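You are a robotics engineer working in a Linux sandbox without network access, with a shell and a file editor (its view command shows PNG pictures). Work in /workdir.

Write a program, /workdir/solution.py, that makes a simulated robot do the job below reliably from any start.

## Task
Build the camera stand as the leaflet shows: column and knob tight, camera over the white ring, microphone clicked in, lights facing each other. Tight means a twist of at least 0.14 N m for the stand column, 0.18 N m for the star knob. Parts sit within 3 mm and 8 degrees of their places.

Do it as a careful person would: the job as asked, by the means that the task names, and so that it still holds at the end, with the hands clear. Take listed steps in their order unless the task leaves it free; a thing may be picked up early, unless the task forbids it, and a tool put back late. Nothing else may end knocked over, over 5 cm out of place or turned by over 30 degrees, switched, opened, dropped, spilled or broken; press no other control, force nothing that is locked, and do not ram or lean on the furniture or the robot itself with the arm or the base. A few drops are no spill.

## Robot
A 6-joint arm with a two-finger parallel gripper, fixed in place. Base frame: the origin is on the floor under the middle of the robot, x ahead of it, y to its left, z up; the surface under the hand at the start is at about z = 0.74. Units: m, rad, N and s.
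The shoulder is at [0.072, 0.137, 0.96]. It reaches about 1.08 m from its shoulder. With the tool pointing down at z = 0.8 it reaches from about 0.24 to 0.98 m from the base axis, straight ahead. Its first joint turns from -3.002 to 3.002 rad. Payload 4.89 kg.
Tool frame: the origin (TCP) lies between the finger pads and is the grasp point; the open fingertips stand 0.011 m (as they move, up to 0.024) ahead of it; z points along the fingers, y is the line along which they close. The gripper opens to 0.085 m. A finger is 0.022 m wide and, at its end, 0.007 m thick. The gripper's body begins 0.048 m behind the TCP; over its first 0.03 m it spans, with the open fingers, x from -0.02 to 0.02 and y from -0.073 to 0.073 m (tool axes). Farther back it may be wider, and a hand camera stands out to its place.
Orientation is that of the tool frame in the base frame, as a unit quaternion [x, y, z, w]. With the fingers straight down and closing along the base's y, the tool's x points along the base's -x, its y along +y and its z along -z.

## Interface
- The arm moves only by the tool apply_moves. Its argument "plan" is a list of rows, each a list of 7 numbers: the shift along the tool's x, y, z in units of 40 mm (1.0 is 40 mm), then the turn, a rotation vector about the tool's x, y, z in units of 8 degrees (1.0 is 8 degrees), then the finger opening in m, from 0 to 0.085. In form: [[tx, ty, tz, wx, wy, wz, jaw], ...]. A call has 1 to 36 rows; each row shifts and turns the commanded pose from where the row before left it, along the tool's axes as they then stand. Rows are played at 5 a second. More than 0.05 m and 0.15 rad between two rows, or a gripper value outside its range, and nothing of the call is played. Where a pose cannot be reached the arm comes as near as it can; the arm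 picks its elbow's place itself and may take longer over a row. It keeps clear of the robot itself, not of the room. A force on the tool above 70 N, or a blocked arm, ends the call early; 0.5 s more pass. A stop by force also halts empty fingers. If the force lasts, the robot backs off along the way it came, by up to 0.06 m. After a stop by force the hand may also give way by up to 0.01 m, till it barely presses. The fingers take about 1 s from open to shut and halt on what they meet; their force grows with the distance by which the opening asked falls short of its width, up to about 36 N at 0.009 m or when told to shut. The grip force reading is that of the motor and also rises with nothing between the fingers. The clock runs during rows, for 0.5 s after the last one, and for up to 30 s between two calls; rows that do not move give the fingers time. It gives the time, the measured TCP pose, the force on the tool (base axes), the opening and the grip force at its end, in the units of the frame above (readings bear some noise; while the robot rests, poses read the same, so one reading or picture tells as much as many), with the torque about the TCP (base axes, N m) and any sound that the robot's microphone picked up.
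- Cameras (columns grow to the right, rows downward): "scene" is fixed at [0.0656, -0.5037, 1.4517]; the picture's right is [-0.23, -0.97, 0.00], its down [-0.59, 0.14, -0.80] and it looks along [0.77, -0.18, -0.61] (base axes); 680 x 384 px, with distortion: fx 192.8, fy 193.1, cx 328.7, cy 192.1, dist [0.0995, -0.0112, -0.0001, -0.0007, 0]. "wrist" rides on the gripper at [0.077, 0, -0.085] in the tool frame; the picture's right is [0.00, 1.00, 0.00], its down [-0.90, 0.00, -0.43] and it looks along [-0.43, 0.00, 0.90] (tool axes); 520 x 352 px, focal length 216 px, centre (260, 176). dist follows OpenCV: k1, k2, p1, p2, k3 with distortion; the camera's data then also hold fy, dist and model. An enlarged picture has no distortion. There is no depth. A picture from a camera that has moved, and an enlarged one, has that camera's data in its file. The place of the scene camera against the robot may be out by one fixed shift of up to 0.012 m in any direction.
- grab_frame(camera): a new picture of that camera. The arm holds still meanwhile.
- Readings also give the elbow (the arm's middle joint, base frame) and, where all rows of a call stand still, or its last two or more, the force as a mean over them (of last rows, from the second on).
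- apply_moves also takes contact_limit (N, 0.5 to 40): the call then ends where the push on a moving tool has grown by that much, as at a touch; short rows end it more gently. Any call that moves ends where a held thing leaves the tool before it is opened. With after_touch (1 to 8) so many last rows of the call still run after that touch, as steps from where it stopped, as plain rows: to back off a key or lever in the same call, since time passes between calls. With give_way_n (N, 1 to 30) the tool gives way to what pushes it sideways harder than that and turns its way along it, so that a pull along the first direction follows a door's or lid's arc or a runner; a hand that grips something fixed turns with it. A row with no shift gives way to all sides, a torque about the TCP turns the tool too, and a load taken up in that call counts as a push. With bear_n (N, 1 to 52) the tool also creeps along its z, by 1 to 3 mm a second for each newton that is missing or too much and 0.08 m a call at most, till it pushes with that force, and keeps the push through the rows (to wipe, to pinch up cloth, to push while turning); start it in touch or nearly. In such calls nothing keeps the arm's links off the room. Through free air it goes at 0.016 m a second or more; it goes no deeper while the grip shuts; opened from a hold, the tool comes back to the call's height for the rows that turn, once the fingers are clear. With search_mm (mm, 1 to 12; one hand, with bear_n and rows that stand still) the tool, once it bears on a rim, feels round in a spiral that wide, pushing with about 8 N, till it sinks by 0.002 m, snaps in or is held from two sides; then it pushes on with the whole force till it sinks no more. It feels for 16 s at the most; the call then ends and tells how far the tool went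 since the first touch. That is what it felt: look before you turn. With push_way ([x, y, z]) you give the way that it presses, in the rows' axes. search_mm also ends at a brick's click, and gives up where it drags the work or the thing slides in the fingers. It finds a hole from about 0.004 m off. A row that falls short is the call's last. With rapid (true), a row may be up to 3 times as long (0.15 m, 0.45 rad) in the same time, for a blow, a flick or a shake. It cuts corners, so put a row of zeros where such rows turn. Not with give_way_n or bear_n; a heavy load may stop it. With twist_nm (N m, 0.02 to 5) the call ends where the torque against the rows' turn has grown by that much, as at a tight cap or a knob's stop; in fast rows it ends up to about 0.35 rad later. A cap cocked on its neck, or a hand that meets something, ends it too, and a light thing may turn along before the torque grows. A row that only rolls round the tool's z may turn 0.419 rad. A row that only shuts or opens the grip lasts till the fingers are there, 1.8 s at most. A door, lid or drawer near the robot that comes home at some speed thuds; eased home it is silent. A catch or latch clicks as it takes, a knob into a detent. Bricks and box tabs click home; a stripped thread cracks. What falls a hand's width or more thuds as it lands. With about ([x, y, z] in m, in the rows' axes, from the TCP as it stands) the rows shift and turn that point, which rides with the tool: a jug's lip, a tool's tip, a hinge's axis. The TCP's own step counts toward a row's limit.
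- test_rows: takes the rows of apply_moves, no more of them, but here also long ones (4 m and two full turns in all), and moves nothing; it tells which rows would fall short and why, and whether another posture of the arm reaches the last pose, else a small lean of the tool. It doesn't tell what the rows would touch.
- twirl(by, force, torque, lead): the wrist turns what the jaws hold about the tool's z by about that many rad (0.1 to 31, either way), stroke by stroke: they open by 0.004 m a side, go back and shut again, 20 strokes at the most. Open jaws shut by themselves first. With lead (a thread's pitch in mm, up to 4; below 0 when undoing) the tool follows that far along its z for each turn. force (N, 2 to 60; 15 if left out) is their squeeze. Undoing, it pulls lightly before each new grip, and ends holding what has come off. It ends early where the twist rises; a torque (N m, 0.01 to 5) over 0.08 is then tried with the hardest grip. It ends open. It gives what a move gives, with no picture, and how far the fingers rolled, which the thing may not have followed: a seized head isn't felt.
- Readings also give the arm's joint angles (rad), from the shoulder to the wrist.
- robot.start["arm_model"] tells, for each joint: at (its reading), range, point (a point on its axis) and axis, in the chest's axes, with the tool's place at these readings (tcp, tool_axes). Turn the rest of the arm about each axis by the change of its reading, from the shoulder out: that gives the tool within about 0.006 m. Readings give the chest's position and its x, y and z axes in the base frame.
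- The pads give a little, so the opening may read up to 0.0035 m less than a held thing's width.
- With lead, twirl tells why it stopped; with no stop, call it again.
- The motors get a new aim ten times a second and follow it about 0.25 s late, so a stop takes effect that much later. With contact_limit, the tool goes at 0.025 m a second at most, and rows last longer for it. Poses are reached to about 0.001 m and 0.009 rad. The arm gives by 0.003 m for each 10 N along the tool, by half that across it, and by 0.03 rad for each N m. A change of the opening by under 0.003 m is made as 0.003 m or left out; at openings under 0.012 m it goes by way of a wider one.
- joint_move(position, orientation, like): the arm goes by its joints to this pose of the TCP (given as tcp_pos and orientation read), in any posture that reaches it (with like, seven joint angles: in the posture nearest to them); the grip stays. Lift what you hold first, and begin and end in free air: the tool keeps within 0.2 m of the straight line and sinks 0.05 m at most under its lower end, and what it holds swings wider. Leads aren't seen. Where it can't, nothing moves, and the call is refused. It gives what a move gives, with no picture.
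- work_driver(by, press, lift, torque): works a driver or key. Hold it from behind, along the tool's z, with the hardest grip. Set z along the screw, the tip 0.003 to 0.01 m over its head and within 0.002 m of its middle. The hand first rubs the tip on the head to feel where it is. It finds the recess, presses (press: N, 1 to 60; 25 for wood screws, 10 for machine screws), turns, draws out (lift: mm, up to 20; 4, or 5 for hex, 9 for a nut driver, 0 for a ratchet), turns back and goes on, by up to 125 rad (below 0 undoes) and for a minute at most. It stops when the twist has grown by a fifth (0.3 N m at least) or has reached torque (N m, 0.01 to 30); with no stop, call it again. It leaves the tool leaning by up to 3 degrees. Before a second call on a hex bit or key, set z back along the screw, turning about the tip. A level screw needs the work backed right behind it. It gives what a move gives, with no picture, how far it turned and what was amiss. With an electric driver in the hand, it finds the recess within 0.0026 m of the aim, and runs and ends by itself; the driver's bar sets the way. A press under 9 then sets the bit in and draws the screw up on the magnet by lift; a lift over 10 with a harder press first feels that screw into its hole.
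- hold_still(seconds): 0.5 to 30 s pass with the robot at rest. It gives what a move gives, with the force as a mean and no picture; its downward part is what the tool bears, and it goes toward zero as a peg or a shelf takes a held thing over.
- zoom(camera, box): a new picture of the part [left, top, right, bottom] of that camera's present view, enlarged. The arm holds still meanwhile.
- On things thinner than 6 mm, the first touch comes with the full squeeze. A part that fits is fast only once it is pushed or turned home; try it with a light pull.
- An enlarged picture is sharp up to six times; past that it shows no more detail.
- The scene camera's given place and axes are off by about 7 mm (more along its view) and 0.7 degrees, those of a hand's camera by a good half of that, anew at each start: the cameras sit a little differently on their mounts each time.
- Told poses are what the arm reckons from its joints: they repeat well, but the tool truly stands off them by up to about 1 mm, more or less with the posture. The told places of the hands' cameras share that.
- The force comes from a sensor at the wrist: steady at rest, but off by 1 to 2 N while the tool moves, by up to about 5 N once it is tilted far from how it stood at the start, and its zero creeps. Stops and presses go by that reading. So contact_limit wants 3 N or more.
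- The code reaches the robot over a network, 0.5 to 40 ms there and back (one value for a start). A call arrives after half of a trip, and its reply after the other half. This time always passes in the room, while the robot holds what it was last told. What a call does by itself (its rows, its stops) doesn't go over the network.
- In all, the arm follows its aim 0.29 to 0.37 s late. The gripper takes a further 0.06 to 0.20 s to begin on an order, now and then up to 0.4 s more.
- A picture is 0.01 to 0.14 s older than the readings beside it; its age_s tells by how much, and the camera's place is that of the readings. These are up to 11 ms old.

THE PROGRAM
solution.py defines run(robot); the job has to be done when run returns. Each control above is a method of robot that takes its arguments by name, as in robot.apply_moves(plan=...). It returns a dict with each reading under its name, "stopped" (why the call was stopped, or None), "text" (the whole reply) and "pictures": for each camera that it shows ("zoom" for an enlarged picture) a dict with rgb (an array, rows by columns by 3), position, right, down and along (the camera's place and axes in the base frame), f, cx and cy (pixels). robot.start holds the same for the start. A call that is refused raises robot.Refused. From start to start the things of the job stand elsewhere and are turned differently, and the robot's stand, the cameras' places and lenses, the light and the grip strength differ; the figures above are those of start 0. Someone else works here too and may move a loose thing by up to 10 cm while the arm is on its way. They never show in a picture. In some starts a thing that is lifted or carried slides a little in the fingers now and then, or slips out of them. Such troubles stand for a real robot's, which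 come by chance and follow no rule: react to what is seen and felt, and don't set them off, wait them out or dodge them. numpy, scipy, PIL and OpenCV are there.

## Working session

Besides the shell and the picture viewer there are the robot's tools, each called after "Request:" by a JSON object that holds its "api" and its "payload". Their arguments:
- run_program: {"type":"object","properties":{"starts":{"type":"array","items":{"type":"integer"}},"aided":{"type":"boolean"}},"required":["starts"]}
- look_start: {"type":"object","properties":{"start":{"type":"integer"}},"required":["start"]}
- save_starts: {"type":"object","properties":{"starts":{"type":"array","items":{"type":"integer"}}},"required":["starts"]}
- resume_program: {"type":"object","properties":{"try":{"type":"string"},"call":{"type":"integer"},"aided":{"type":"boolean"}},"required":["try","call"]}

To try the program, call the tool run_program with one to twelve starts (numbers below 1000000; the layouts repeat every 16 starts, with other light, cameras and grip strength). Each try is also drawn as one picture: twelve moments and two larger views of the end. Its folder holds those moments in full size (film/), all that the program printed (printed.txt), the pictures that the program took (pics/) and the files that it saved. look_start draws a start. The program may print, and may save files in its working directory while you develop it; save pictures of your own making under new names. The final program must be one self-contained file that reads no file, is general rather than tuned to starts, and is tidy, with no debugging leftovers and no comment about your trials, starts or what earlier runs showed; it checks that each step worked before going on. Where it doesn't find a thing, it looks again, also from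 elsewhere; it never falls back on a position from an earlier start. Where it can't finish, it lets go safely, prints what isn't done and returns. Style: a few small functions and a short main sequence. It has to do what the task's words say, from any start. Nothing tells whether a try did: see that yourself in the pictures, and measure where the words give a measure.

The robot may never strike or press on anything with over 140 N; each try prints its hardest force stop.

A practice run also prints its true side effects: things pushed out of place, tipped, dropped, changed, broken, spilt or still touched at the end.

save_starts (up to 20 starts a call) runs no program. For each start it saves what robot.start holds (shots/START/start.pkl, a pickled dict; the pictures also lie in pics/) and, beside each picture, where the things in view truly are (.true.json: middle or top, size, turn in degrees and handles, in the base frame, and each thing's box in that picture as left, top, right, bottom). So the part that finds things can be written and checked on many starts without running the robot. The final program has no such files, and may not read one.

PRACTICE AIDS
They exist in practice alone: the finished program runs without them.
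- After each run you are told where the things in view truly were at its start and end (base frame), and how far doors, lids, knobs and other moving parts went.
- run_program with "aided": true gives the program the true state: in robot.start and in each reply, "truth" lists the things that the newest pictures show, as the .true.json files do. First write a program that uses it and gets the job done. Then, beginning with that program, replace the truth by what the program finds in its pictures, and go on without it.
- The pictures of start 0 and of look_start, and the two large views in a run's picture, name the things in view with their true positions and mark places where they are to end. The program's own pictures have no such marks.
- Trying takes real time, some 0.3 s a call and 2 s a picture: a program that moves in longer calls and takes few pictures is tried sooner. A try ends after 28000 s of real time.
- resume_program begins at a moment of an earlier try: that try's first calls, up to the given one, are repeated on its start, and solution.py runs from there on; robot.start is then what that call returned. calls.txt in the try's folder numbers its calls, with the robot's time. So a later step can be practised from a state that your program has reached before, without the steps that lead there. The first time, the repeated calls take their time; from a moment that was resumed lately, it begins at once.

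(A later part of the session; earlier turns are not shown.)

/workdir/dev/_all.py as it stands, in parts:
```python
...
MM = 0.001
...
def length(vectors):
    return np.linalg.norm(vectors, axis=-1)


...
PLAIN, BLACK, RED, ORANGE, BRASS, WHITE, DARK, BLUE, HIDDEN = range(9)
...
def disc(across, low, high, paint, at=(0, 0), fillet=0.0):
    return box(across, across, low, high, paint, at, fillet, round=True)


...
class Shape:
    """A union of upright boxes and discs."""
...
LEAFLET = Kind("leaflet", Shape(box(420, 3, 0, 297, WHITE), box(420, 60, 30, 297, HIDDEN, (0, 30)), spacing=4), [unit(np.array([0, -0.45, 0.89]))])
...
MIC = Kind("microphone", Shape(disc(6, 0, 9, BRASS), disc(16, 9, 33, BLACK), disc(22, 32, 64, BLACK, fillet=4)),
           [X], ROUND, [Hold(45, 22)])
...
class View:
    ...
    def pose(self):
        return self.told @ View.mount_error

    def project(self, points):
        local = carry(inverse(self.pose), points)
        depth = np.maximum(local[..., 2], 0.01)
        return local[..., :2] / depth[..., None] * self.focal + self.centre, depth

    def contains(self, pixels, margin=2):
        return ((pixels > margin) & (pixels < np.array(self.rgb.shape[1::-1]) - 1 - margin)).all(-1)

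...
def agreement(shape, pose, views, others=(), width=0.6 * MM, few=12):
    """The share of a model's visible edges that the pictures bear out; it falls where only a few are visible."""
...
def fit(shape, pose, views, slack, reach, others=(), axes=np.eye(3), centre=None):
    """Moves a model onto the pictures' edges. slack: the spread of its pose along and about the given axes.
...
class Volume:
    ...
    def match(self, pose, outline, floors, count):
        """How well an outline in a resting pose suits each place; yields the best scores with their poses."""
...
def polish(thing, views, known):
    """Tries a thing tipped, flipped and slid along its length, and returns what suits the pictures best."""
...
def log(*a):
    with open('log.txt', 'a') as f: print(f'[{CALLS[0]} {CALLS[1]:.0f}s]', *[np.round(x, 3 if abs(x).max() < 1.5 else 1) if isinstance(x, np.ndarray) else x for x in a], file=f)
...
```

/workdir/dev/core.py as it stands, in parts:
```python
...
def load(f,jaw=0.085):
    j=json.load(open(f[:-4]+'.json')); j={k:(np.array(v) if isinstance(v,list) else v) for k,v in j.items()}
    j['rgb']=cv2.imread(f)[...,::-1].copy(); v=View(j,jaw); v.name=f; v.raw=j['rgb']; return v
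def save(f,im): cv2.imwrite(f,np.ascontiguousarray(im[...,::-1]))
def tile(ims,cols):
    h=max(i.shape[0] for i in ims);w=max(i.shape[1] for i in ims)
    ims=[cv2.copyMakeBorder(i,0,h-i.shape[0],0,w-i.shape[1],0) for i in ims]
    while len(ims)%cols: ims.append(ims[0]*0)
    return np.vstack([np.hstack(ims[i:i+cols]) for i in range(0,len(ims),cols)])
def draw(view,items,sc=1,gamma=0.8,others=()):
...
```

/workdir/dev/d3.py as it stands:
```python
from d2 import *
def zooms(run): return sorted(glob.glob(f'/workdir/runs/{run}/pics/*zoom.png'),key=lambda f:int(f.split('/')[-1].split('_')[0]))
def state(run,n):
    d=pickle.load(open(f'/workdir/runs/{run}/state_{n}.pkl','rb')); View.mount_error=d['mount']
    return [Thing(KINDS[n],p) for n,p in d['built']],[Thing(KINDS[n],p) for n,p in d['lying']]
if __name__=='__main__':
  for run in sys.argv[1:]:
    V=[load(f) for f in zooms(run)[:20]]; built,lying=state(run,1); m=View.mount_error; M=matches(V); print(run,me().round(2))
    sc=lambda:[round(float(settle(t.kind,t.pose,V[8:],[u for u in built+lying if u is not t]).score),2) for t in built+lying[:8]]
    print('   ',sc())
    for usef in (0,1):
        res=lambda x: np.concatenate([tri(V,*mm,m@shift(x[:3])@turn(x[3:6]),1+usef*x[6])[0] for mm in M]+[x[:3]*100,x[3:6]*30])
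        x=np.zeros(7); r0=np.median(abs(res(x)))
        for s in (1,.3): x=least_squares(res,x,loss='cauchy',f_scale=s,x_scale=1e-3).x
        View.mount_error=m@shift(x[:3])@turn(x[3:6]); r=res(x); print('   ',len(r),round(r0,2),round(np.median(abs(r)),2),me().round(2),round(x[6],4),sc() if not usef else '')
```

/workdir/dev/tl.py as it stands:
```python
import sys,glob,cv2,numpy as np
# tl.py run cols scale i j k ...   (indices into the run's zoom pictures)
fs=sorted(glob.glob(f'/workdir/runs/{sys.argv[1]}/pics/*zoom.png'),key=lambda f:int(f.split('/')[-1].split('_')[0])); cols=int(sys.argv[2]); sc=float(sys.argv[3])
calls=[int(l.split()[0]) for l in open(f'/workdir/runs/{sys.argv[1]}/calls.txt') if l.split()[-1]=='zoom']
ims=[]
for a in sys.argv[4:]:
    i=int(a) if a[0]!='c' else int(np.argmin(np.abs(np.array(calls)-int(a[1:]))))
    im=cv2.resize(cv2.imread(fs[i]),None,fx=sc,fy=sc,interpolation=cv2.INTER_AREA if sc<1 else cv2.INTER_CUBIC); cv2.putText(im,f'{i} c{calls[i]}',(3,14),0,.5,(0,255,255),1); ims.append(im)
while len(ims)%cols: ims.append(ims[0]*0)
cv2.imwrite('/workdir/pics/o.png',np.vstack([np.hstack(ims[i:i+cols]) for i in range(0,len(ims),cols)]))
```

View /workdir/pics/o1.png

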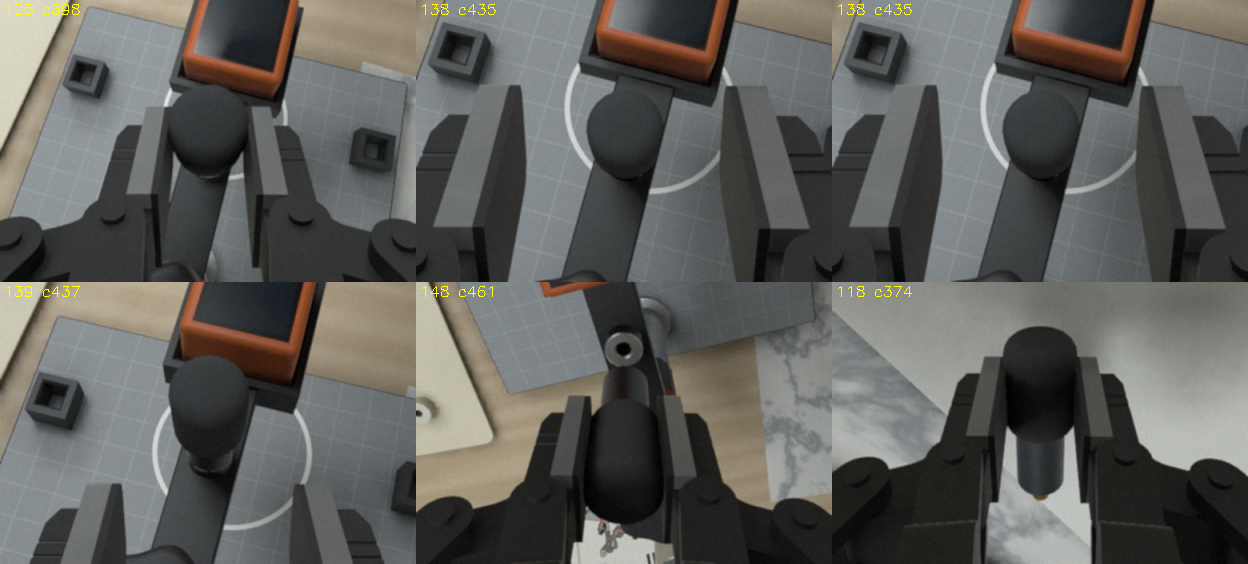

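View /workdir/pics/o2.png

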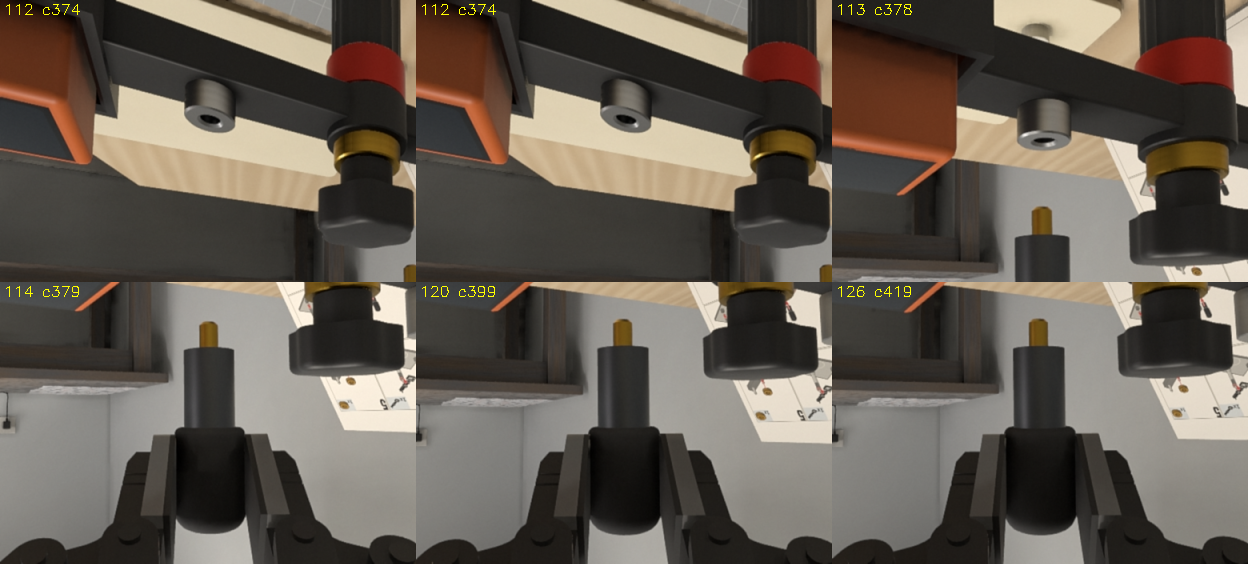

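```bash
cd /workdir; for s in 30; do echo "#### $s"; awk '/STATE 5/{p=1} p' runs/024_start$s/log.txt | grep -v '^\[[0-9 s]*\] found' | cut -c1-200 | head -48; done; echo; grep -B12 -A3 "fingers missed" runs/024_start27/log.txt | grep -v found | cut -c1-200
```

```text
#### 30
[245 626s] ===== STATE 5 star knob
[246 630s] grip star knob 0.05 direct 0.05 lean 0 stop None
[252 637s] inspect star knob 0.77 err [-0.3 -0.5 -0.4] tilt 0v0 [-0.474 -0.104 -0.049]
[252 637s] grip star knob 0.04 direct 0.04 lean 0 stop None
[255 645s] grasped 0.0416 0.042 [ 0.36 -0.24 -0.01] [-0.194  0.177 -0.525]
[263 656s] parent stand column 0.59 err [ 0.3 -1.1  1. ] tilt 0v0 [ 0.201 -0.428  0.48 ] -0.0
[264 656s] held star knob 0.4 err [ 4.4 -1.  -3.9] tilt 6v4 BAD 1 [0.33 0.4 ] [ 1.6 -0.7  1.6] [-0.1  5.6  0.1]
[265 658s] trimmed [-0.2 -0.3 17.1]
[266 660s] lowered [-0.2 -0.3  7.9] [ 0.2 -0.2  0.3]
[268 664s]   < {} force: [0.1, -0.3, -0.7] | mean force: [0.01, -0.36, -0.53] | heard: thud
[275 672s] inspect star knob 0.09 err [ 56.5 -26.4 180.2] tilt 0v180 BAD [-7.4  3.2 -7.2]
[275 672s] TROUBLE the star knob is not where it was
[301 730s] base base 0.57 err [ 0.4 -0.5  0. ] tilt 0v0 yaw -0.0
[305 765s] arm yaw camera arm 0.8 err [ 0.4 -0.2 -0.6] tilt 3v3 yaw -0.3 0.74
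[306 770s] grip star knob 1.01 direct 1.01 lean 30 stop None
[313 780s] inspect star knob 0.65 err [ -0.7   0.  -12.5] tilt 0v180 BAD [-0.257  0.182 -0.995]
[313 780s] grip star knob 1.01 direct 1.01 lean 30 stop None
[316 787s] grasped 0.0416 0.042 [-0.05  0.28 -0.39] [-0.395 -0.316 -0.412]
[317 790s] TROUBLE there is no clear way for the hand
[317 790s] TROUBLE there is no clear way for the hand
[317 790s] TROUBLE there is no clear way for the hand
[317 790s] TROUBLE there is no clear way for the hand
[317 790s] TROUBLE there is no clear way for the hand
[317 790s] TROUBLE there is no clear way for the hand
[317 790s] TROUBLE there is no clear way for the hand
[317 790s] CRASH Traceback (most recent call last):
  File "solution.py", line 1430, in run
    try: body(w)
         ~~~~^^^
  File "solution.py", line 1337, in build
    persist(worker, mount, step)
    ~~~~~~~^^^^^^^^^^^^^^^^^^^^^
  File "solution.py", line 1328, in persist
    raise Trouble("the same step failed again and again")
<run_path>.Trouble: the same step failed again and again

[326 815s] FINAL column 1.1, collar 0.3, arm 1.3 dz-1.0 y1 t3, washer 1.1 t3, knob 192.4 dz-179.0 t180 FAIL, counterweight 411.4 dz-177.0 FAIL, camera 386.9 dz-159.0 y42 FAIL, microphone 315.2 dz-199.
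[326 815s] END 258 s cpu

[180 550s] grasped 0.0315 0.034 [-0.09 -0.5   0.41] [ 0.402  0.038 -0.425]
[187 560s] parent stand column 0.71 err [-1.1  0.8 -0.5] tilt 0v0 [ 0.96  -0.102 -0.032] -0.0
[188 560s] held stop collar 0.69 err [-0.6  0.2  0.7] tilt 1v0 0 [0.69 0.69] [-0.23   0.369  0.06 ] [-0.012 -1.007 -0.002]
[189 561s] trimmed [-0.3 -0.3 60.2]
[190 567s] lowered [ 0.94  -0.516  0.542] [ 0.  -0.1  0.5]
[201 581s] inspect stop collar 0.76 err [-1.   0.1  0.2] tilt 0v0 [-0.883  0.846 -0.325]
[201 581s] misfit [0.324 0.189 0.   ]
[201 581s] ===== STATE 3 camera arm
[202 584s] grip camera arm 1.3 direct 4.52 lean 15 stop [[0.0, 0.0, 1.0], [0.652, -0.227, 0.759]]
[210 596s] inspect camera arm 0.79 err [-0.3  1.2  0.2] tilt 5v5 yaw 0.1 [0.443 0.244 0.139]
[210 596s] grip camera arm 1.27 direct 4.49 lean 15 stop [[0.0, 0.0, 1.0], [0.652, -0.227, 0.759]]
[213 606s] grasped 0.0 0.016 [ 0.19 -0.36  0.34] [ 0.366 -0.128  0.175]
[215 611s] TROUBLE the fingers missed the camera arm
[217 618s]    MOVED microphone [0.868, -0.498, 0.759] -125.0 91
[241 669s] base base 0.59 err [-0.9  0.8  0. ] tilt 0v0 yaw 0.2
```

```bash
cd /workdir; awk '/STATE 11/{p=1} p' runs/024_start25/log.txt | grep -v '^\[[0-9 s]*\] found' | grep -v '  <' | cut -c1-190 | head -60
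```

```text
[448 1119s] ===== STATE 11 film light
[449 1122s] grip film light 0.12 direct 0.12 lean 0 stop None
[457 1131s] inspect film light 0.61 err [ 0.4 -0.6  0.8] tilt 0v0 yaw -0.0 [ 1.153 -0.051  0.281]
[457 1131s] grip film light 0.12 direct 0.12 lean 0 stop None
[460 1138s] grasped 0.054 0.054 [ 0.19 -0.67  0.76] [ 0.049 -0.058 -0.075]
[469 1154s] parent lamp post 0.54 err [-0.3  0.1  0.2] tilt 0v0 yaw -0.2 [ 0.123 -0.164  0.733] 0.1
[470 1154s] held film light 0.74 err [1.4 0.5 0.3] tilt 1v0 yaw -0.2 1 [0.71 0.74] [-1.084 -0.244  0.79 ] [ 0.1    1.168 -0.103]
[475 1161s] trimmed [ 0.4 -0.5 19.5]
[476 1164s] lowered [-0.609 -0.405 -0.818] [-0.1 -0.2  7.2]
[485 1176s] inspect film light 0.67 err [0.1 0.1 0.8] tilt 0v0 yaw 0.0 [0.081 0.429 0.37 ]
[485 1176s] misfit [0.378 0.289 0.323]
[485 1176s] ===== STATE 12 film light
[486 1179s] grip film light 2.38 direct inf lean 90 stop [[0.0, 1.0, 0.0], [0.603, 0.111, 0.762]]
[493 1192s] inspect film light 0.74 err [ 0.5 -0.6  0.3] tilt 90v90 [ 1.035 -0.053  0.555]
[493 1192s] grip film light 2.35 direct inf lean 90 stop [[0.0, 1.0, 0.0], [0.603, 0.111, 0.762]]
[496 1203s] grasped 0.054 0.054 [ 0.47 -0.6   1.01] [ 0.316  0.508 -0.4  ]
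[499 1207s] held film light 0.75 err [-0.1  0.1 -0.1] tilt 90v90 1 [0.74 0.75] [-0.415 -0.506  0.389] [-0.016 -0.273 -0.158]
[501 1211s] set down [0.444 0.056 0.783] [ 0.6 -0.5  1.3]
[504 1218s] grip film light 1.67 direct 1.67 lean 45 stop None
[511 1231s] inspect film light 0.73 err [-0.2  0.1  0.5] tilt 90v90 [0.914 0.    0.119]
[511 1231s] grip film light 1.58 direct 1.58 lean 45 stop None
[514 1238s] grasped 0.054 0.054 [-0.02 -0.99  0.25] [-0.235 -0.251  0.272]
[523 1255s] parent lamp post 0.54 err [ 1.7 -0.2  0.1] tilt 0v0 yaw -0.1 [ 1.469 -0.158  0.643] 0.2
[524 1255s] held film light 0.82 err [-0.   0.1 -1.1] tilt 3v0 yaw -0.1 4 [0.77 0.8 ] [-1.191 -0.636  1.424] [ 0.1  3.  -0.2]
[525 1257s] trimmed [-0.3 -0.1 20.8]
[526 1258s] lowered [-0.1 -0.2 14.1] [-1.  -2.   1.1]
[527 1263s] pressed [-1.1 -2.   7.7]
[528 1264s] searched [ 0.1  0.2 13.5] [-0.6 -2.1  4.4]
[529 1281s] pressed [-1.  -2.   6.9]
[530 1282s] searched [ 0.1  2.6 13.7] [-0.5 -2.4  2.2]
[531 1285s] TROUBLE the film light didn't go into its place
[535 1289s] arm yaw camera arm 0.75 err [ 1.1  0.3 -0. ] tilt 0v0 yaw 0.4 -0.3
[545 1304s] parent lamp post 0.53 err [ 1.2 -0.1 -0.1] tilt 0v0 yaw -0.1 [-0.439  0.044  0.417] 0.1
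[546 1304s] held film light 0.9 err [-0.7 -0.1 -1.4] tilt 0v3 yaw -0.2 0 [0.9  0.87] [-0.283 -0.19  -0.259] [-0.019 -0.041  0.02 ]
[548 1307s] trimmed [ 0.  -0.3 20.2]
[549 1308s] lowered [ 0.8 -0.3 14.2] [-0.6 -1.6  0.7]
[550 1313s] pressed [-0.8 -1.7  7.8]
[551 1314s] searched [ 0.7 -0.3 13.9] [-0.7 -2.1  4.8]
[552 1331s] pressed [-1.  -1.9  6.9]
[553 1333s] searched [ 0.4  2.1 14.2] [-0.7 -2.5  2.6]
[554 1335s] TROUBLE the film light didn't go into its place
[558 1339s] arm yaw camera arm 0.77 err [ 0.9  0.3 -0. ] tilt 0v0 yaw 0.4 -0.33
[568 1354s] parent lamp post 0.55 err [ 1.6 -0.1 -0.4] tilt 0v0 yaw -0.1 [0.358 0.058 0.099] 0.2
[569 1354s] held film light 0.89 err [ 0.2  0.4 -0.8] tilt 0v3 yaw -0.2 0 [0.89 0.87] [-0.523 -0.567 -0.47 ] [ 0.005 -0.02  -0.055]
[571 1357s] trimmed [-0.1  0.2 19.9]
[572 1358s] lowered [-0.   0.5 14.2] [-0.6 -2.   1.4]
[573 1363s] pressed [-1.  -1.9  7.6]
[574 1364s] searched [ 0.1  0.6 13.9] [-0.6 -1.7  2.4]
[575 1382s] pressed [-1.  -1.9  6.8]
[576 1383s] searched [ 0.1  3.1 14.2] [-0.8 -2.9  2.8]
[577 1385s] TROUBLE the film light didn't go into its place
[579 1389s] held film light 0.73 err [ 0.1 -0.3 -1.7] tilt 0v3 yaw 0.0 0 [0.73 0.7 ] [-0.749  0.127 -0.628] [-0.057  0.039  0.112]
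[581 1393s] set down [ 0.378  0.646 -0.711] [-1.  -1.6  1.3]
[587 1404s] arm yaw camera arm 0.82 err [ 1.2  0.1 -0.2] tilt 0v0 yaw 0.5 -0.2
[588 1408s] grip film light 0.01 direct 0.01 lean 0 stop None
[595 1417s] inspect film light 0.71 err [0.3 0.1 0.9] tilt 0v0 yaw 0.1 [ 1.4 -1.6  1.6]
[595 1417s] grip film light 0.01 direct 0.01 lean 0 stop None
[598 1424s] grasped 0.054 0.054 [ 0.38 -0.6   0.98] [-0.26   0.058 -0.256]
[605 1434s] parent lamp post 0.55 err [0.6 0.2 0.1] tilt 0v0 yaw -0.2 [-0.962  0.333  0.643] 0.1
[606 1434s] held film light 0.75 err [ 1.4  0.5 -1.9] tilt 1v0 yaw -0.4 1 [0.64 0.75] [-1.3 -0.2  2.5] [ 0.067  1.085 -0.1  ]
```

```bash
cd /workdir; python3 dev/tl.py 024_start30 3 0.8 c252 c263 c264 c313 c311 c309; cp pics/o.png pics/o1.png; python3 dev/tl.py 024_start27 3 0.8 c206 c208 c210 c523 c524 c569; python3 dev/tl.py 024_start25 3 0.8 c519 c521 c523 c524 c546 c569; cp pics/o.png pics/o2.png; sed -n '205,216p' runs/024_start27/calls.txt; awk '/fingers missed/{p=1} p' runs/024_start27/log.txt | grep -E 'camera arm|FINAL' | head -8 | cut -c1-200
```

```text
205 592.4 s apply_moves
206 592.4 s zoom
207 594.0 s apply_moves
208 594.1 s zoom
209 595.7 s apply_moves
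210 595.8 s zoom
211 601.1 s apply_moves
212 603.7 s apply_moves
213 605.7 s apply_moves
214 607.8 s apply_moves
215 611.0 s apply_moves
216 617.5 s apply_moves
[215 611s] TROUBLE the fingers missed the camera arm
[241 669s] found camera arm 0.76 err [-0.6  0.5  0.8] tilt 0v0 yaw -0.3 [0.45]
[242 701s] grip camera arm 1.48 direct 4.69 lean 15 stop [[0.0, 0.0, 1.0], [0.65, -0.253, 0.759]]
[248 713s] inspect camera arm 0.78 err [-0.5  0.9  0.4] tilt 0v0 yaw -0.2 [ 0.097  0.39  -0.367]
[248 713s] grip camera arm 1.41 direct 4.63 lean 15 stop [[0.0, 0.0, 1.0], [0.65, -0.253, 0.759]]
[256 735s] held camera arm 0.73 err [-1.3 -0.   0.7] tilt 0v0 yaw 0.1 0 [0.73 0.72] [-0.435  0.27  -0.203] [-0.317 -0.117  0.073]
[261 750s] grip camera arm 0.31 direct 0.31 lean 0 stop None
[267 758s] inspect camera arm 0.69 err [-0.7  0.7  0.7] tilt 0v0 yaw 0.1 [-0.8  1.7 -0.2]
```

View /workdir/pics/o1.png

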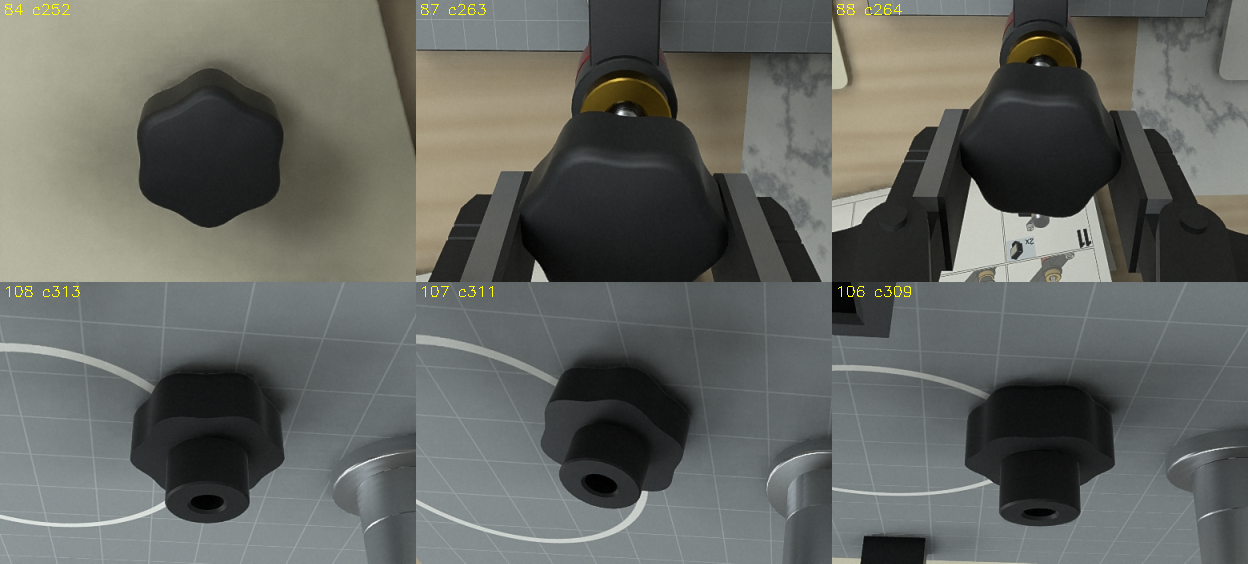

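View /workdir/pics/o2.png

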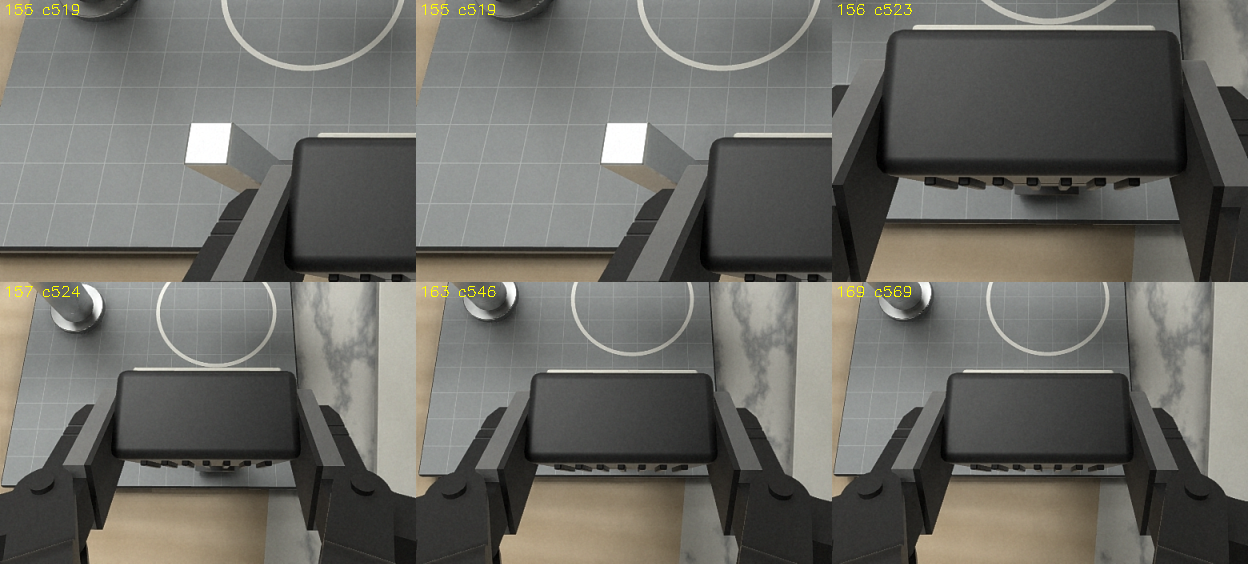

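```bash
cd /workdir; cat > dev/s1.py <<'E'
import re,glob,numpy as np,sys
rows=[]
for f in sorted(glob.glob('/workdir/runs/02[34]*/log.txt')):
    lean=None
    for l in open(f):
        m=re.search(r'grip .* lean (\d+)',l)
        if m: lean=m[1]
        m=re.match(r'\[(\d+) \d+s\] held (.*?) ([\d.]+) err \[(.*?)\] tilt (\d+)v(\d+)(.*?) (\d+) \[(.*?)\] \[(.*?)\] \[(.*?)\]',l)
        if m:
            e=np.array(m[4].split(),float); d=np.array(m[10].split(),float); r=np.array(m[11].split(),float)
            rows.append((f.split('/')[-2][-2:],m[1],m[2],lean,m[3],e,int(m[5]),int(m[6]),m[8],m[9],d,r))
print(len(rows))
for r in rows:
    if np.linalg.norm(r[5])>2.2 or np.linalg.norm(r[10])>3 or abs(r[11][1])>3 or abs(r[6]-r[7])>2: print(*r)
import collections
by=collections.defaultdict(list)
for r in rows: by[r[2]].append([float(r[4]),np.linalg.norm(r[5]),abs(r[6]-r[7]),np.linalg.norm(r[10]),abs(r[11][1]),r[10][2]])
for k,v in by.items(): print(k,len(v),np.median(v,0).round(2),np.min(v,0)[0])
E
python3 dev/s1.py; grep -h "left the tool" runs/02[34]*/log.txt | cut -c1-150
```

```text
184
16 64 stand column 45 0.58 [-2.5 -0.5  0.7] 1 3 0 0.58 0.56 [-0.512  0.19  -0.535] [-0.07   0.68   0.073]
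22 61 stand column 45 0.37 [ 1.9 -0.4 -1.1] 0 1 0 0.37 0.34 [ 0.073 -0.248  0.018] [ 0.058  0.163 -0.057]
22 187 brass washer 0 0.68 [ 0.1 -1.5 -2.2] 1 4 1 0.62 0.68 [-1.299 -0.848  1.164] [-0.015  1.317 -0.   ]
22 498 film light 0 0.5 [-0.6 -2.1 -1. ] 1 0 1 0.42 0.5  [-2.1 -0.9  0.7] [-0.12  -1.054 -0.186]
22 531 film light 0 0.68 [ 0.6 -1.6 -1.7] 1 0 1 0.56 0.68 [-2.  -0.8  2. ] [ 0.016  0.928 -0.048]
19 192 brass washer 0 0.69 [1.2 0.1 0.4] 0 4 0 0.69 0.68 [0.026 0.688 0.17 ] [-0.169  0.247 -0.002]
20 475 microphone 45 0.52 [-2.7  0.3  0.8] 21 17 3 0.19 0.17 [ 1.3 -0.1  1.7] [  0.1 -20.4  -0. ]
20 512 lamp post 0 0.66 [0.3 0.7 1. ] 0 0 7 0.65 0.62 [-0.1  0.5  3.4] [-0.23  -0.43   0.042]
21 374 microphone 90 0.63 [ 0.9 -0.3 -1.3] 87 90 1 0.54 0.63 [-1.222  0.677  0.858] [-0.   3.3 -0.2]
21 461 microphone 0 0.33 [0.4 0.7 0.7] 6 1 5 0.3  0.27 [-0.135  0.91  -0.366] [ 0.2 -6.5  0. ]
21 473 microphone 0 0.34 [0.7 1.1 2.7] 10 1 5 0.31 0.25 [ 0.6  0.6 -2.5] [  0.2 -10.2   0. ]
21 485 microphone 0 0.33 [0.4 0.5 0.5] 6 1 7 0.31 0.25 [-0.272  0.467 -0.34 ] [ 0.3 -5.9 -0. ]
21 497 microphone 0 0.35 [1.3 0.3 0.6] 7 1 8 0.31 0.26 [-0.488  0.486 -0.589] [ 0.3 -7.   0. ]
23 188 brass washer 0 0.69 [-0.5 -0.5 -0.1] 1 4 1 0.65 0.69 [-0.953 -0.043  0.904] [-9.500e-02  1.051e+00  1.000e-03]
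24 405 lamp post 0 0.67 [ 0.  -1.4 -0.2] 0 0 5 0.62 0.65 [-1.8 -0.3  3.3] [ 0.105  0.403 -0.023]
24 505 film light 0 0.47 [-1.1 -0.5  1.2] 2 1 9 0.39 0.42 [-0.9 -1.3  5.8] [-0.233  1.477 -0.23 ]
25 524 film light 45 0.82 [-0.   0.1 -1.1] 3 0 4 0.77 0.8  [-1.191 -0.636  1.424] [ 0.1  3.  -0.2]
25 546 film light 45 0.9 [-0.7 -0.1 -1.4] 0 3 0 0.9  0.87 [-0.283 -0.19  -0.259] [-0.019 -0.041  0.02 ]
25 569 film light 45 0.89 [ 0.2  0.4 -0.8] 0 3 0 0.89 0.87 [-0.523 -0.567 -0.47 ] [ 0.005 -0.02  -0.055]
25 579 film light 45 0.73 [ 0.1 -0.3 -1.7] 0 3 0 0.73 0.7  [-0.749  0.127 -0.628] [-0.057  0.039  0.112]
25 606 film light 0 0.75 [ 1.4  0.5 -1.9] 1 0 1 0.64 0.75 [-1.3 -0.2  2.5] [ 0.067  1.085 -0.1  ]
26 147 camera arm 30 0.68 [-0.8  0.   1.2] 8 9 4 0.34 0.38 [0.81  0.572 0.124] [-0.4 -7.8 -0.3]
26 399 microphone 60 0.76 [ 0.7 -1.6  0.5] 0 3 0 0.76 0.73 [-0.009 -0.878  0.156] [ 0.158 -0.162 -0.169]
26 419 microphone 60 0.76 [ 1.3 -1.5  0.6] 0 4 0 0.76 0.74 [-0.104 -0.69   0.057] [ 0.104  0.349 -0.101]
26 439 microphone 60 0.75 [ 0.7 -1.9  0.4] 1 5 0 0.75 0.73 [-0.012 -0.954  0.132] [ 0.135  0.359 -0.126]
26 459 microphone 60 0.76 [ 0.7 -2.   0.4] 1 5 0 0.76 0.74 [-0.219 -0.555 -0.011] [ 0.046  0.326 -0.014]
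26 479 microphone 60 0.75 [ 0.9 -2.2  0.8] 0 5 0 0.75 0.73 [-0.185 -0.92   0.043] [ 0.111  0.135 -0.078]
27 125 stand column 30 0.52 [-1.2  0.4  0.1] 1 2 9 0.21 0.29 [4.3 1.1 5. ] [-0.562  0.245  0.38 ]
27 602 film light 90 0.69 [-0.5  0.9  0.6] 87 86 1 0.65 0.69 [1.1 1.1 2.1] [ 0.4 -3.4  0.2]
28 195 brass washer 15 0.61 [ 1.  -0.3 -2.2] 2 3 1 0.59 0.61 [-0.6 -0.6  2. ] [ 0.1 -1.9 -0. ]
30 120 stop collar 0 0.62 [ 0.5 -0.3 -1.4] 3 5 9 0.36 0.61 [-1.5 -0.7  4.4] [ 0.   2.7 -0. ]
30 264 star knob 0 0.4 [ 4.4 -1.  -3.9] 6 4 1 0.33 0.4  [ 1.6 -0.7  1.6] [-0.1  5.6  0.1]
stand column 18 [0.6  1.27 0.5  0.49 0.34 0.05] 0.37
stop collar 16 [0.69 1.15 1.   1.17 1.66 0.71] 0.62
camera arm 18 [ 0.74  1.01  0.    0.55  0.19 -0.02] 0.65
brass washer 15 [0.69 0.85 1.   0.9  0.75 0.33] 0.54
star knob 15 [0.57 0.91 0.   0.63 0.2  0.14] 0.38
counterweight 13 [0.68 1.1  2.   1.67 1.6  0.89] 0.59
cube camera 13 [0.83 1.42 1.   0.7  0.62 0.16] 0.59
microphone 29 [0.61 1.22 2.   0.91 0.54 0.  ] 0.33
lamp post 20 [0.67 1.24 0.   0.52 0.3  0.09] 0.61
film light 27 [0.73 1.24 1.   1.47 0.93 0.83] 0.47
[121 388s]   < {} force: [0.1, 0.4, -0.3] | heard: thud | stopped in row 7: the held thing left the tool; the commanded pose is now the measured one
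[121 388s] TROUBLE the arm was stopped on its way: stopped in row 7: the held thing left the tool; the commanded pose is now the measured one
[375 1055s]   < {} force: [-0.1, 0.5, -0.6] | stopped in row 4: the held thing left the tool; the commanded pose is now the measured one
[375 1055s] TROUBLE the arm was stopped on its way: stopped in row 4: the held thing left the tool; the commanded pose is now the measured one
[151 427s]   < {'contact_limit': 25} force: [0.3, -0.3, -0.7] | stopped in row 2: the held thing left the tool; the commanded pose is now the measured
[56 157s]   < {} force: [0.8, 0.2, -1.0] | mean force: [0.82, 0.99, -0.45] | heard: thud | stopped in row 6: the held thing left the tool; the command
[56 157s] TROUBLE the arm was stopped on its way: stopped in row 6: the held thing left the tool; the commanded pose is now the measured one
[179 477s]   < {'contact_limit': 25} force: [0.0, 0.0, -0.5] | stopped in row 1: the held thing left the tool; the commanded pose is now the measured 
```

```bash
cd /workdir; awk '/STATE 8/{p=1} p' runs/024_start19/log.txt | grep -E 'microphone|leaflet' | cut -c1-200 | head -14; grep -E "found (microphone|leaflet)" runs/024_start{19,21,28}/log.txt | cut -c1-170| awk 'NR<3 || /start2/' | head -8; cat > dev/v1.py <<'E'
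from d3 import *
out=[]
for run in ['024_start19','024_start21','024_start28']:
    V=[load(f) for f in zooms(run)[8:20]]; built,lying=state(run,1)
    mic=[t for t in lying if t.kind is MIC][0]
    vs=sorted([v for v in V if v.contains(v.project(mic.middle)[0],40)],key=lambda v:length(v.pose[:3,3]-mic.middle))
    for v in vs[:1]+vs[-1:]:
        im=draw(v,[t for t in lying if t.kind is LEAFLET],1); p=v.project(mic.middle)[0].astype(int)
        x=np.clip(p[0]-130,0,260); y=np.clip(p[1]-88,0,176); out.append(cv2.resize(im[y:y+176,x:x+260],None,fx=1.6,fy=1.6,interpolation=cv2.INTER_CUBIC))
save('/workdir/pics/o.png',tile(out[0::2]+out[1::2],3))
E
cd dev; python3 v1.py
```

```text
[317 885s] ===== STATE 8 microphone
[318 888s] TROUBLE the microphone can't be gripped where it lies
[344 947s] found microphone 0.37 err [ 0.4  0.6 -0.7] tilt 90v90 [0.07]
[344 947s] found leaflet 0.52 err [0.4 0.  0. ] tilt 27v0 yaw -0.1 BAD [0.36]
[349 986s] TROUBLE the microphone can't be gripped where it lies
[376 1049s] found microphone 0.38 err [ 0.6  0.7 -0.2] tilt 90v90 [0.11]
[376 1049s] found leaflet 0.52 err [-0.1  0.2  0. ] tilt 27v0 yaw -0.1 BAD [0.35]
[381 1088s] TROUBLE the microphone can't be gripped where it lies
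[408 1151s] found microphone 0.39 err [0.1 0.6 0.3] tilt 90v90 [0.14]
[408 1151s] found leaflet 0.53 err [0.2 0.3 0. ] tilt 27v0 yaw -0.0 BAD [0.35]
[413 1190s] TROUBLE the microphone can't be gripped where it lies
[440 1254s] found microphone 0.45 err [-0.2  0.7  0.2] tilt 90v90 [0.07]
[440 1254s] found leaflet 0.53 err [0.3 0.1 0. ] tilt 27v0 yaw -0.1 BAD [0.36]
[445 1292s] TROUBLE the microphone can't be gripped where it lies
runs/024_start19/log.txt:[43 100s] found microphone 0.43 err [0.2 0.7 0.2] tilt 90v90 [0.14]
runs/024_start19/log.txt:[43 100s] found leaflet 0.54 err [ 0.1 -0.   0. ] tilt 27v0 yaw -0.1 BAD [0.36]
runs/024_start21/log.txt:[43 102s] found microphone 0.48 err [0.8 0.4 0.4] tilt 90v91 [0.08]
runs/024_start21/log.txt:[43 102s] found leaflet 0.49 err [-0.1  0.4  0. ] tilt 27v0 yaw 0.1 BAD [0.33]
runs/024_start21/log.txt:[177 485s] found microphone 0.43 err [0.7 0.5 0.4] tilt 90v91 [0.09]
runs/024_start21/log.txt:[177 485s] found leaflet 0.5 err [-0.1  0.5  0. ] tilt 27v0 yaw 0.2 BAD [0.31]
runs/024_start28/log.txt:[43 102s] found microphone 0.28 err [ 0.8 -2.2 -5. ] tilt 90v91 BAD []
runs/024_start28/log.txt:[303 876s] found microphone 0.28 err [-1.  -1.5 -1.5] tilt 100v91 BAD [0.06]
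```

View /workdir/pics/o.png

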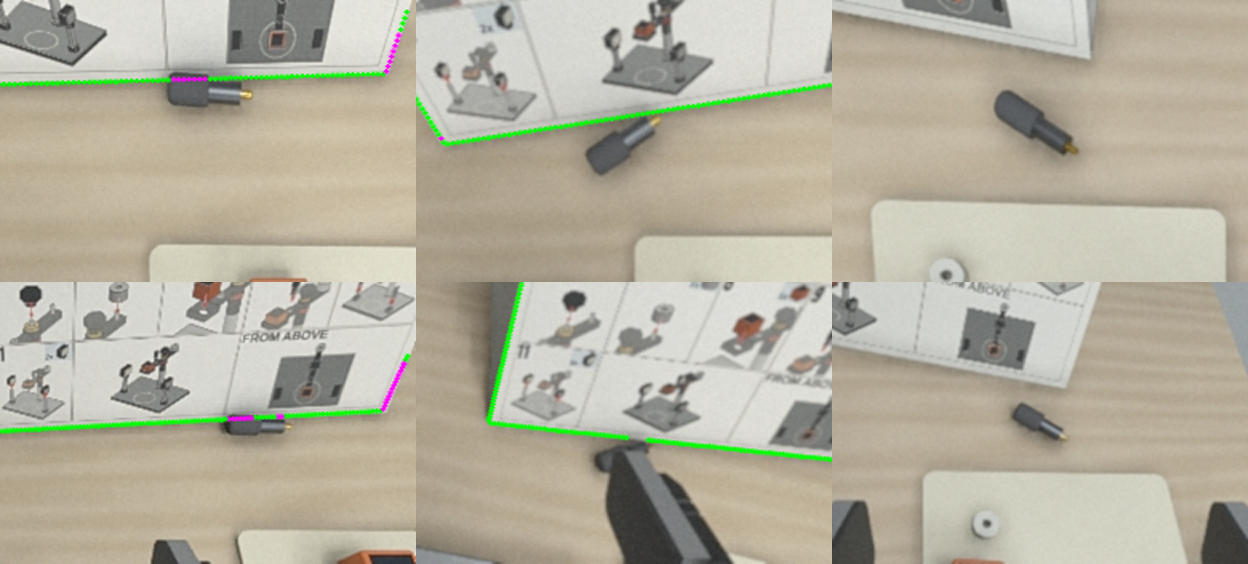

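```bash
cd /workdir; grep -H MOVED runs/02[34]*/log.txt | sed 's/runs\/02._start//; s/\/log.txt//' | cut -c1-110 | awk '{k=$1 $4 $5; if (c[k]++<1) print}' | head -40; python3 - <<'E'
import re,glob,numpy as np,collections
by=collections.defaultdict(list); ins=collections.defaultdict(list)
for f in sorted(glob.glob('/workdir/runs/02[34]*/log.txt')):
    for l in open(f):
        m=re.search(r'STATE \d+ (.*)',l)
        if m: k=m[1]
        m=re.search(r'lowered \[(.*?)\]',l)
        if m: by[k].append(round(float(m[1].split()[2]),1))
        m=re.search(r'inspect (.*?) ([\d.]+) err \[(.*?)\].*\[(.*?)\]$',l)
        if m and np.linalg.norm(np.array(m[4].split(),float))>8: print(f[-12:-8],l.strip()[:140])
for k,v in by.items(): print(k,sorted(v))
E
```

```text
16:[139 414s]    MOVED microphone [0.788, -0.248, 0.759] -176.0 91
18:[148 428s]    MOVED microphone [0.802, -0.512, 0.759] -56.0 91
20:[198 570s]    MOVED microphone [0.859, -0.477, 0.759] -179.0 91
24:[151 420s]    MOVED microphone [0.84, -0.548, 0.759] -110.0 91
25:[170 479s]    MOVED microphone [0.693, -0.512, 0.759] -66.0 91
26:[147 424s]    MOVED microphone [0.818, -0.376, 0.759] -82.0 91
27:[217 618s]    MOVED microphone [0.868, -0.498, 0.759] -125.0 91
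28:[273 814s]    MOVED camera stand leaflet [1.067, -0.225, 0.873] -98.0 0
28:[277 817s]    MOVED camera stand leaflet [1.076, -0.231, 0.873] -98.0 0
28:[313 924s]    MOVED camera stand leaflet [1.106, -0.24, 0.873] -92.0 0
30:[148 426s]    MOVED microphone [0.685, -0.363, 0.759] 158.0 91
31:[153 441s]    MOVED microphone [0.83, -0.402, 0.759] -31.0 91
rt18 [327 882s] inspect microphone 0.74 err [ 0.2 -1.1 -0.2] tilt 90v91 [ 4.  -6.8 -1.6]
rt21 [385 1026s] inspect microphone 0.62 err [-0.2  0.6  0.2] tilt 90v91 [5.4 7.4 0.1]
rt30 [275 672s] inspect star knob 0.09 err [ 56.5 -26.4 180.2] tilt 0v180 BAD [-7.4  3.2 -7.2]
stand column [5.7, 6.2, 6.2, 6.2, 6.3, 6.4, 6.6, 6.7, 6.7, 6.8, 7.0, 7.5, 7.9, 12.5, 13.3, 13.7]
stop collar [-0.7, -0.7, -0.7, -0.5, -0.4, -0.3, -0.1, 0.0, 0.1, 0.2, 0.3, 0.3, 0.4, 0.5, 0.5, 27.9]
camera arm [-0.5, -0.2, -0.1, 0.1, 0.2, 0.6, 0.8, 0.9, 0.9, 1.1, 22.2, 22.4, 22.5, 22.6, 23.1]
brass washer [-1.0, -0.6, -0.6, -0.6, -0.6, -0.5, -0.2, 0.1, 0.2, 0.3, 0.3, 0.3, 0.5, 0.5, 0.6]
star knob [4.9, 5.6, 5.6, 6.2, 6.3, 6.7, 7.0, 7.2, 7.3, 7.7, 7.9, 7.9, 7.9, 8.1, 8.5]
counterweight [-2.1, -1.4, -1.1, -1.0, -0.9, -0.8, -0.7, -0.5, -0.4, -0.3, -0.2, 0.0, 0.1]
cube camera [0.0, 0.2, 0.3, 0.4, 0.4, 0.5, 0.5, 0.5, 0.5, 0.6, 0.6, 0.7, 1.4]
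microphone [0.3, 0.8, 0.8, 0.9, 1.2, 1.6, 1.6, 1.6, 1.6, 2.2, 2.5, 6.0, 8.4, 8.9, 9.0, 9.0, 9.3, 9.4]
lamp post [-1.1, -0.7, -0.4, 0.1, 0.3, 0.4, 0.4, 0.5, 0.5, 0.6, 0.7, 1.0, 1.1, 1.1, 1.2, 1.4, 1.6, 1.6, 20.8, 21.5]
film light [-3.2, -2.8, -2.8, -2.7, -2.0, -1.9, -1.5, -1.1, -1.1, -1.1, -0.9, -0.8, -0.8, -0.6, -0.6, -0.6, -0.3, -0.3, -0.2, 0.1, 14.1, 14.2, 14.2]
```

```bash
cd /workdir; rm -rf src_v2; cp -r src src_v2; grep -h -A6 -E "lowered \[ *[-0-9.]+ +[-0-9.]+ +(12|13|2[0-9])\.[0-9]\]" runs/02[34]*/log.txt | grep -E 'lowered|searched' | cut -c1-70 | paste -sd' ' | sed 's/\[[0-9]* [0-9]*s\] lowered/\nL/g; s/\[[0-9]* [0-9]*s\] searched/S/g' | head -14; cat > dev/m1.py <<'E'
from d3 import *
def zc(run,c):
    calls=[int(l.split()[0]) for l in open(f'/workdir/runs/{run}/calls.txt') if l.split()[-1]=='zoom']
    fs=zooms(run); return [f for f,k in zip(fs,calls) if k<=c]
def insp(run,kind):
    return [int(re.match(r'\[(\d+)',l)[1]) for l in open(f'/workdir/runs/{run}/log.txt') if f'inspect {kind}' in l]
import re
if __name__=='__main__':
  sets=[];ims=[]
  make=lambda P: Shape(disc(P['p'],0,9,BRASS),disc(P['b'],P['b0'],33,BLACK),disc(P['h'],P['h0'],50,BLACK,fillet=P['f0']),disc(P['h'],40,P['h1'],BLACK,fillet=P['f1']))
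  for run in ['024_start17','024_start23','024_start24','024_start25','024_start26','024_start31']:
    built,lying=state(run,8); mic=[t for t in lying if t.kind is MIC][0]
    V=[load(f) for f in zc(run,insp(run,'microphone')[0])[-3:]]
    t=polish(mic,V,built); res=[]
    for f0,f1 in [(4,4),(1.5,4),(2.5,5),(1.5,6),(1.5,8),(2.5,7),(3,9)]:
        S=make(dict(p=6,b=16,b0=9,h=22,h0=32,h1=64,f0=f0,f1=f1)); p=fit(S,t.pose,V,[3*MM]*3+[.1]*3,3*MM); res.append(round(agreement(S,p,V,width=.4*MM),2))
    print(run,round(t.score,2),res)
    v=V[0]; q=v.project(t.middle)[0].astype(int); ims.append(draw(v,[t],1,.55))
  save('/workdir/pics/o.png',tile([cv2.resize(i,None,fx=.85,fy=.85) for i in ims],3))
E
cd dev; python3 m1.py
```

```text
L [-0.4  0.  22.4] [-1.   0.5 -1.6] S [-0.488  0.413  0.213] [-0.8 -0.4  4.5] 
L [-0.2 -0.1 20.8] [-0.9  0.5 -0.1] S [ 0.282 -0.102  1.062] [-0.4  1.1  3.5] 
L [ 0.9  0.2 22.5] [0.  0.9 0.1] S [ 0.9  1.8 -1. ] [ 0.4 -0.1  4. ] 
L [ 0.5  0.4 13.3] [ 0.2  0.1 -1.1] S [-0.6 -0.4  6.2] [-0.36 -0.52  1.46] 
L [ 0.  -0.4 22.6] [-2.  -2.4 -2.9] S [-0.583 -0.808  0.659] [-1.2  0.1  2.8] 
L [-0.2  0.4 23.1] [ 0.1  0.8 -0.2] S [-0.501  1.386  0.135] [ 0.8 -1.   4.2] 
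L [-0.2 -0.2 21.5] [-0.4  0.3  0.6] S [-0.2  0.2  1.7] [-0.3  0.3  4.1] 
L [ 0.9  0.5 27.9] [-1.7  0.1 -0.5] S [ 1.7  0.4 -0.9] [-1.9  0.1  5.5] 
L [ 0.8 -0.1 13.7] [0.6 0.1 0.9] S [ 0.3 -0.7 11. ] [ 0.8 -1.4 -3. ] S [ 1.1 -0.6  6.3] [-0.67  1.17  0.24] 
L [ 0.1  0.2 22.2] [-0.2  0.5 -2.3] S [-0.213  0.429 -0.553] [0.2 1.7 3.7] 
L [-0.2 -0.9 12.5] [ 0.1 -0.8  0.2] S [-0.  -0.6 12.7] [-0.2 -0.1  3.2] S [-1.4 -1.7  7.3] [ 0.2 -0.7 -3.8]
024_start17 0.65 [np.float64(0.6), np.float64(0.56), np.float64(0.6), np.float64(0.58), np.float64(0.56), np.float64(0.6), np.float64(0.58)]
024_start23 0.76 [np.float64(0.76), np.float64(0.7), np.float64(0.75), np.float64(0.73), np.float64(0.73), np.float64(0.78), np.float64(0.68)]
024_start24 0.65 [np.float64(0.61), np.float64(0.58), np.float64(0.61), np.float64(0.6), np.float64(0.58), np.float64(0.62), np.float64(0.55)]
024_start25 0.54 [np.float64(0.61), np.float64(0.57), np.float64(0.59), np.float64(0.58), np.float64(0.59), np.float64(0.62), np.float64(0.56)]
024_start26 0.62 [np.float64(0.59), np.float64(0.54), np.float64(0.58), np.float64(0.57), np.float64(0.6), np.float64(0.61), np.float64(0.57)]
024_start31 0.67 [np.float64(0.71), np.float64(0.66), np.float64(0.7), np.float64(0.69), np.float64(0.68), np.float64(0.7), np.float64(0.64)]
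```

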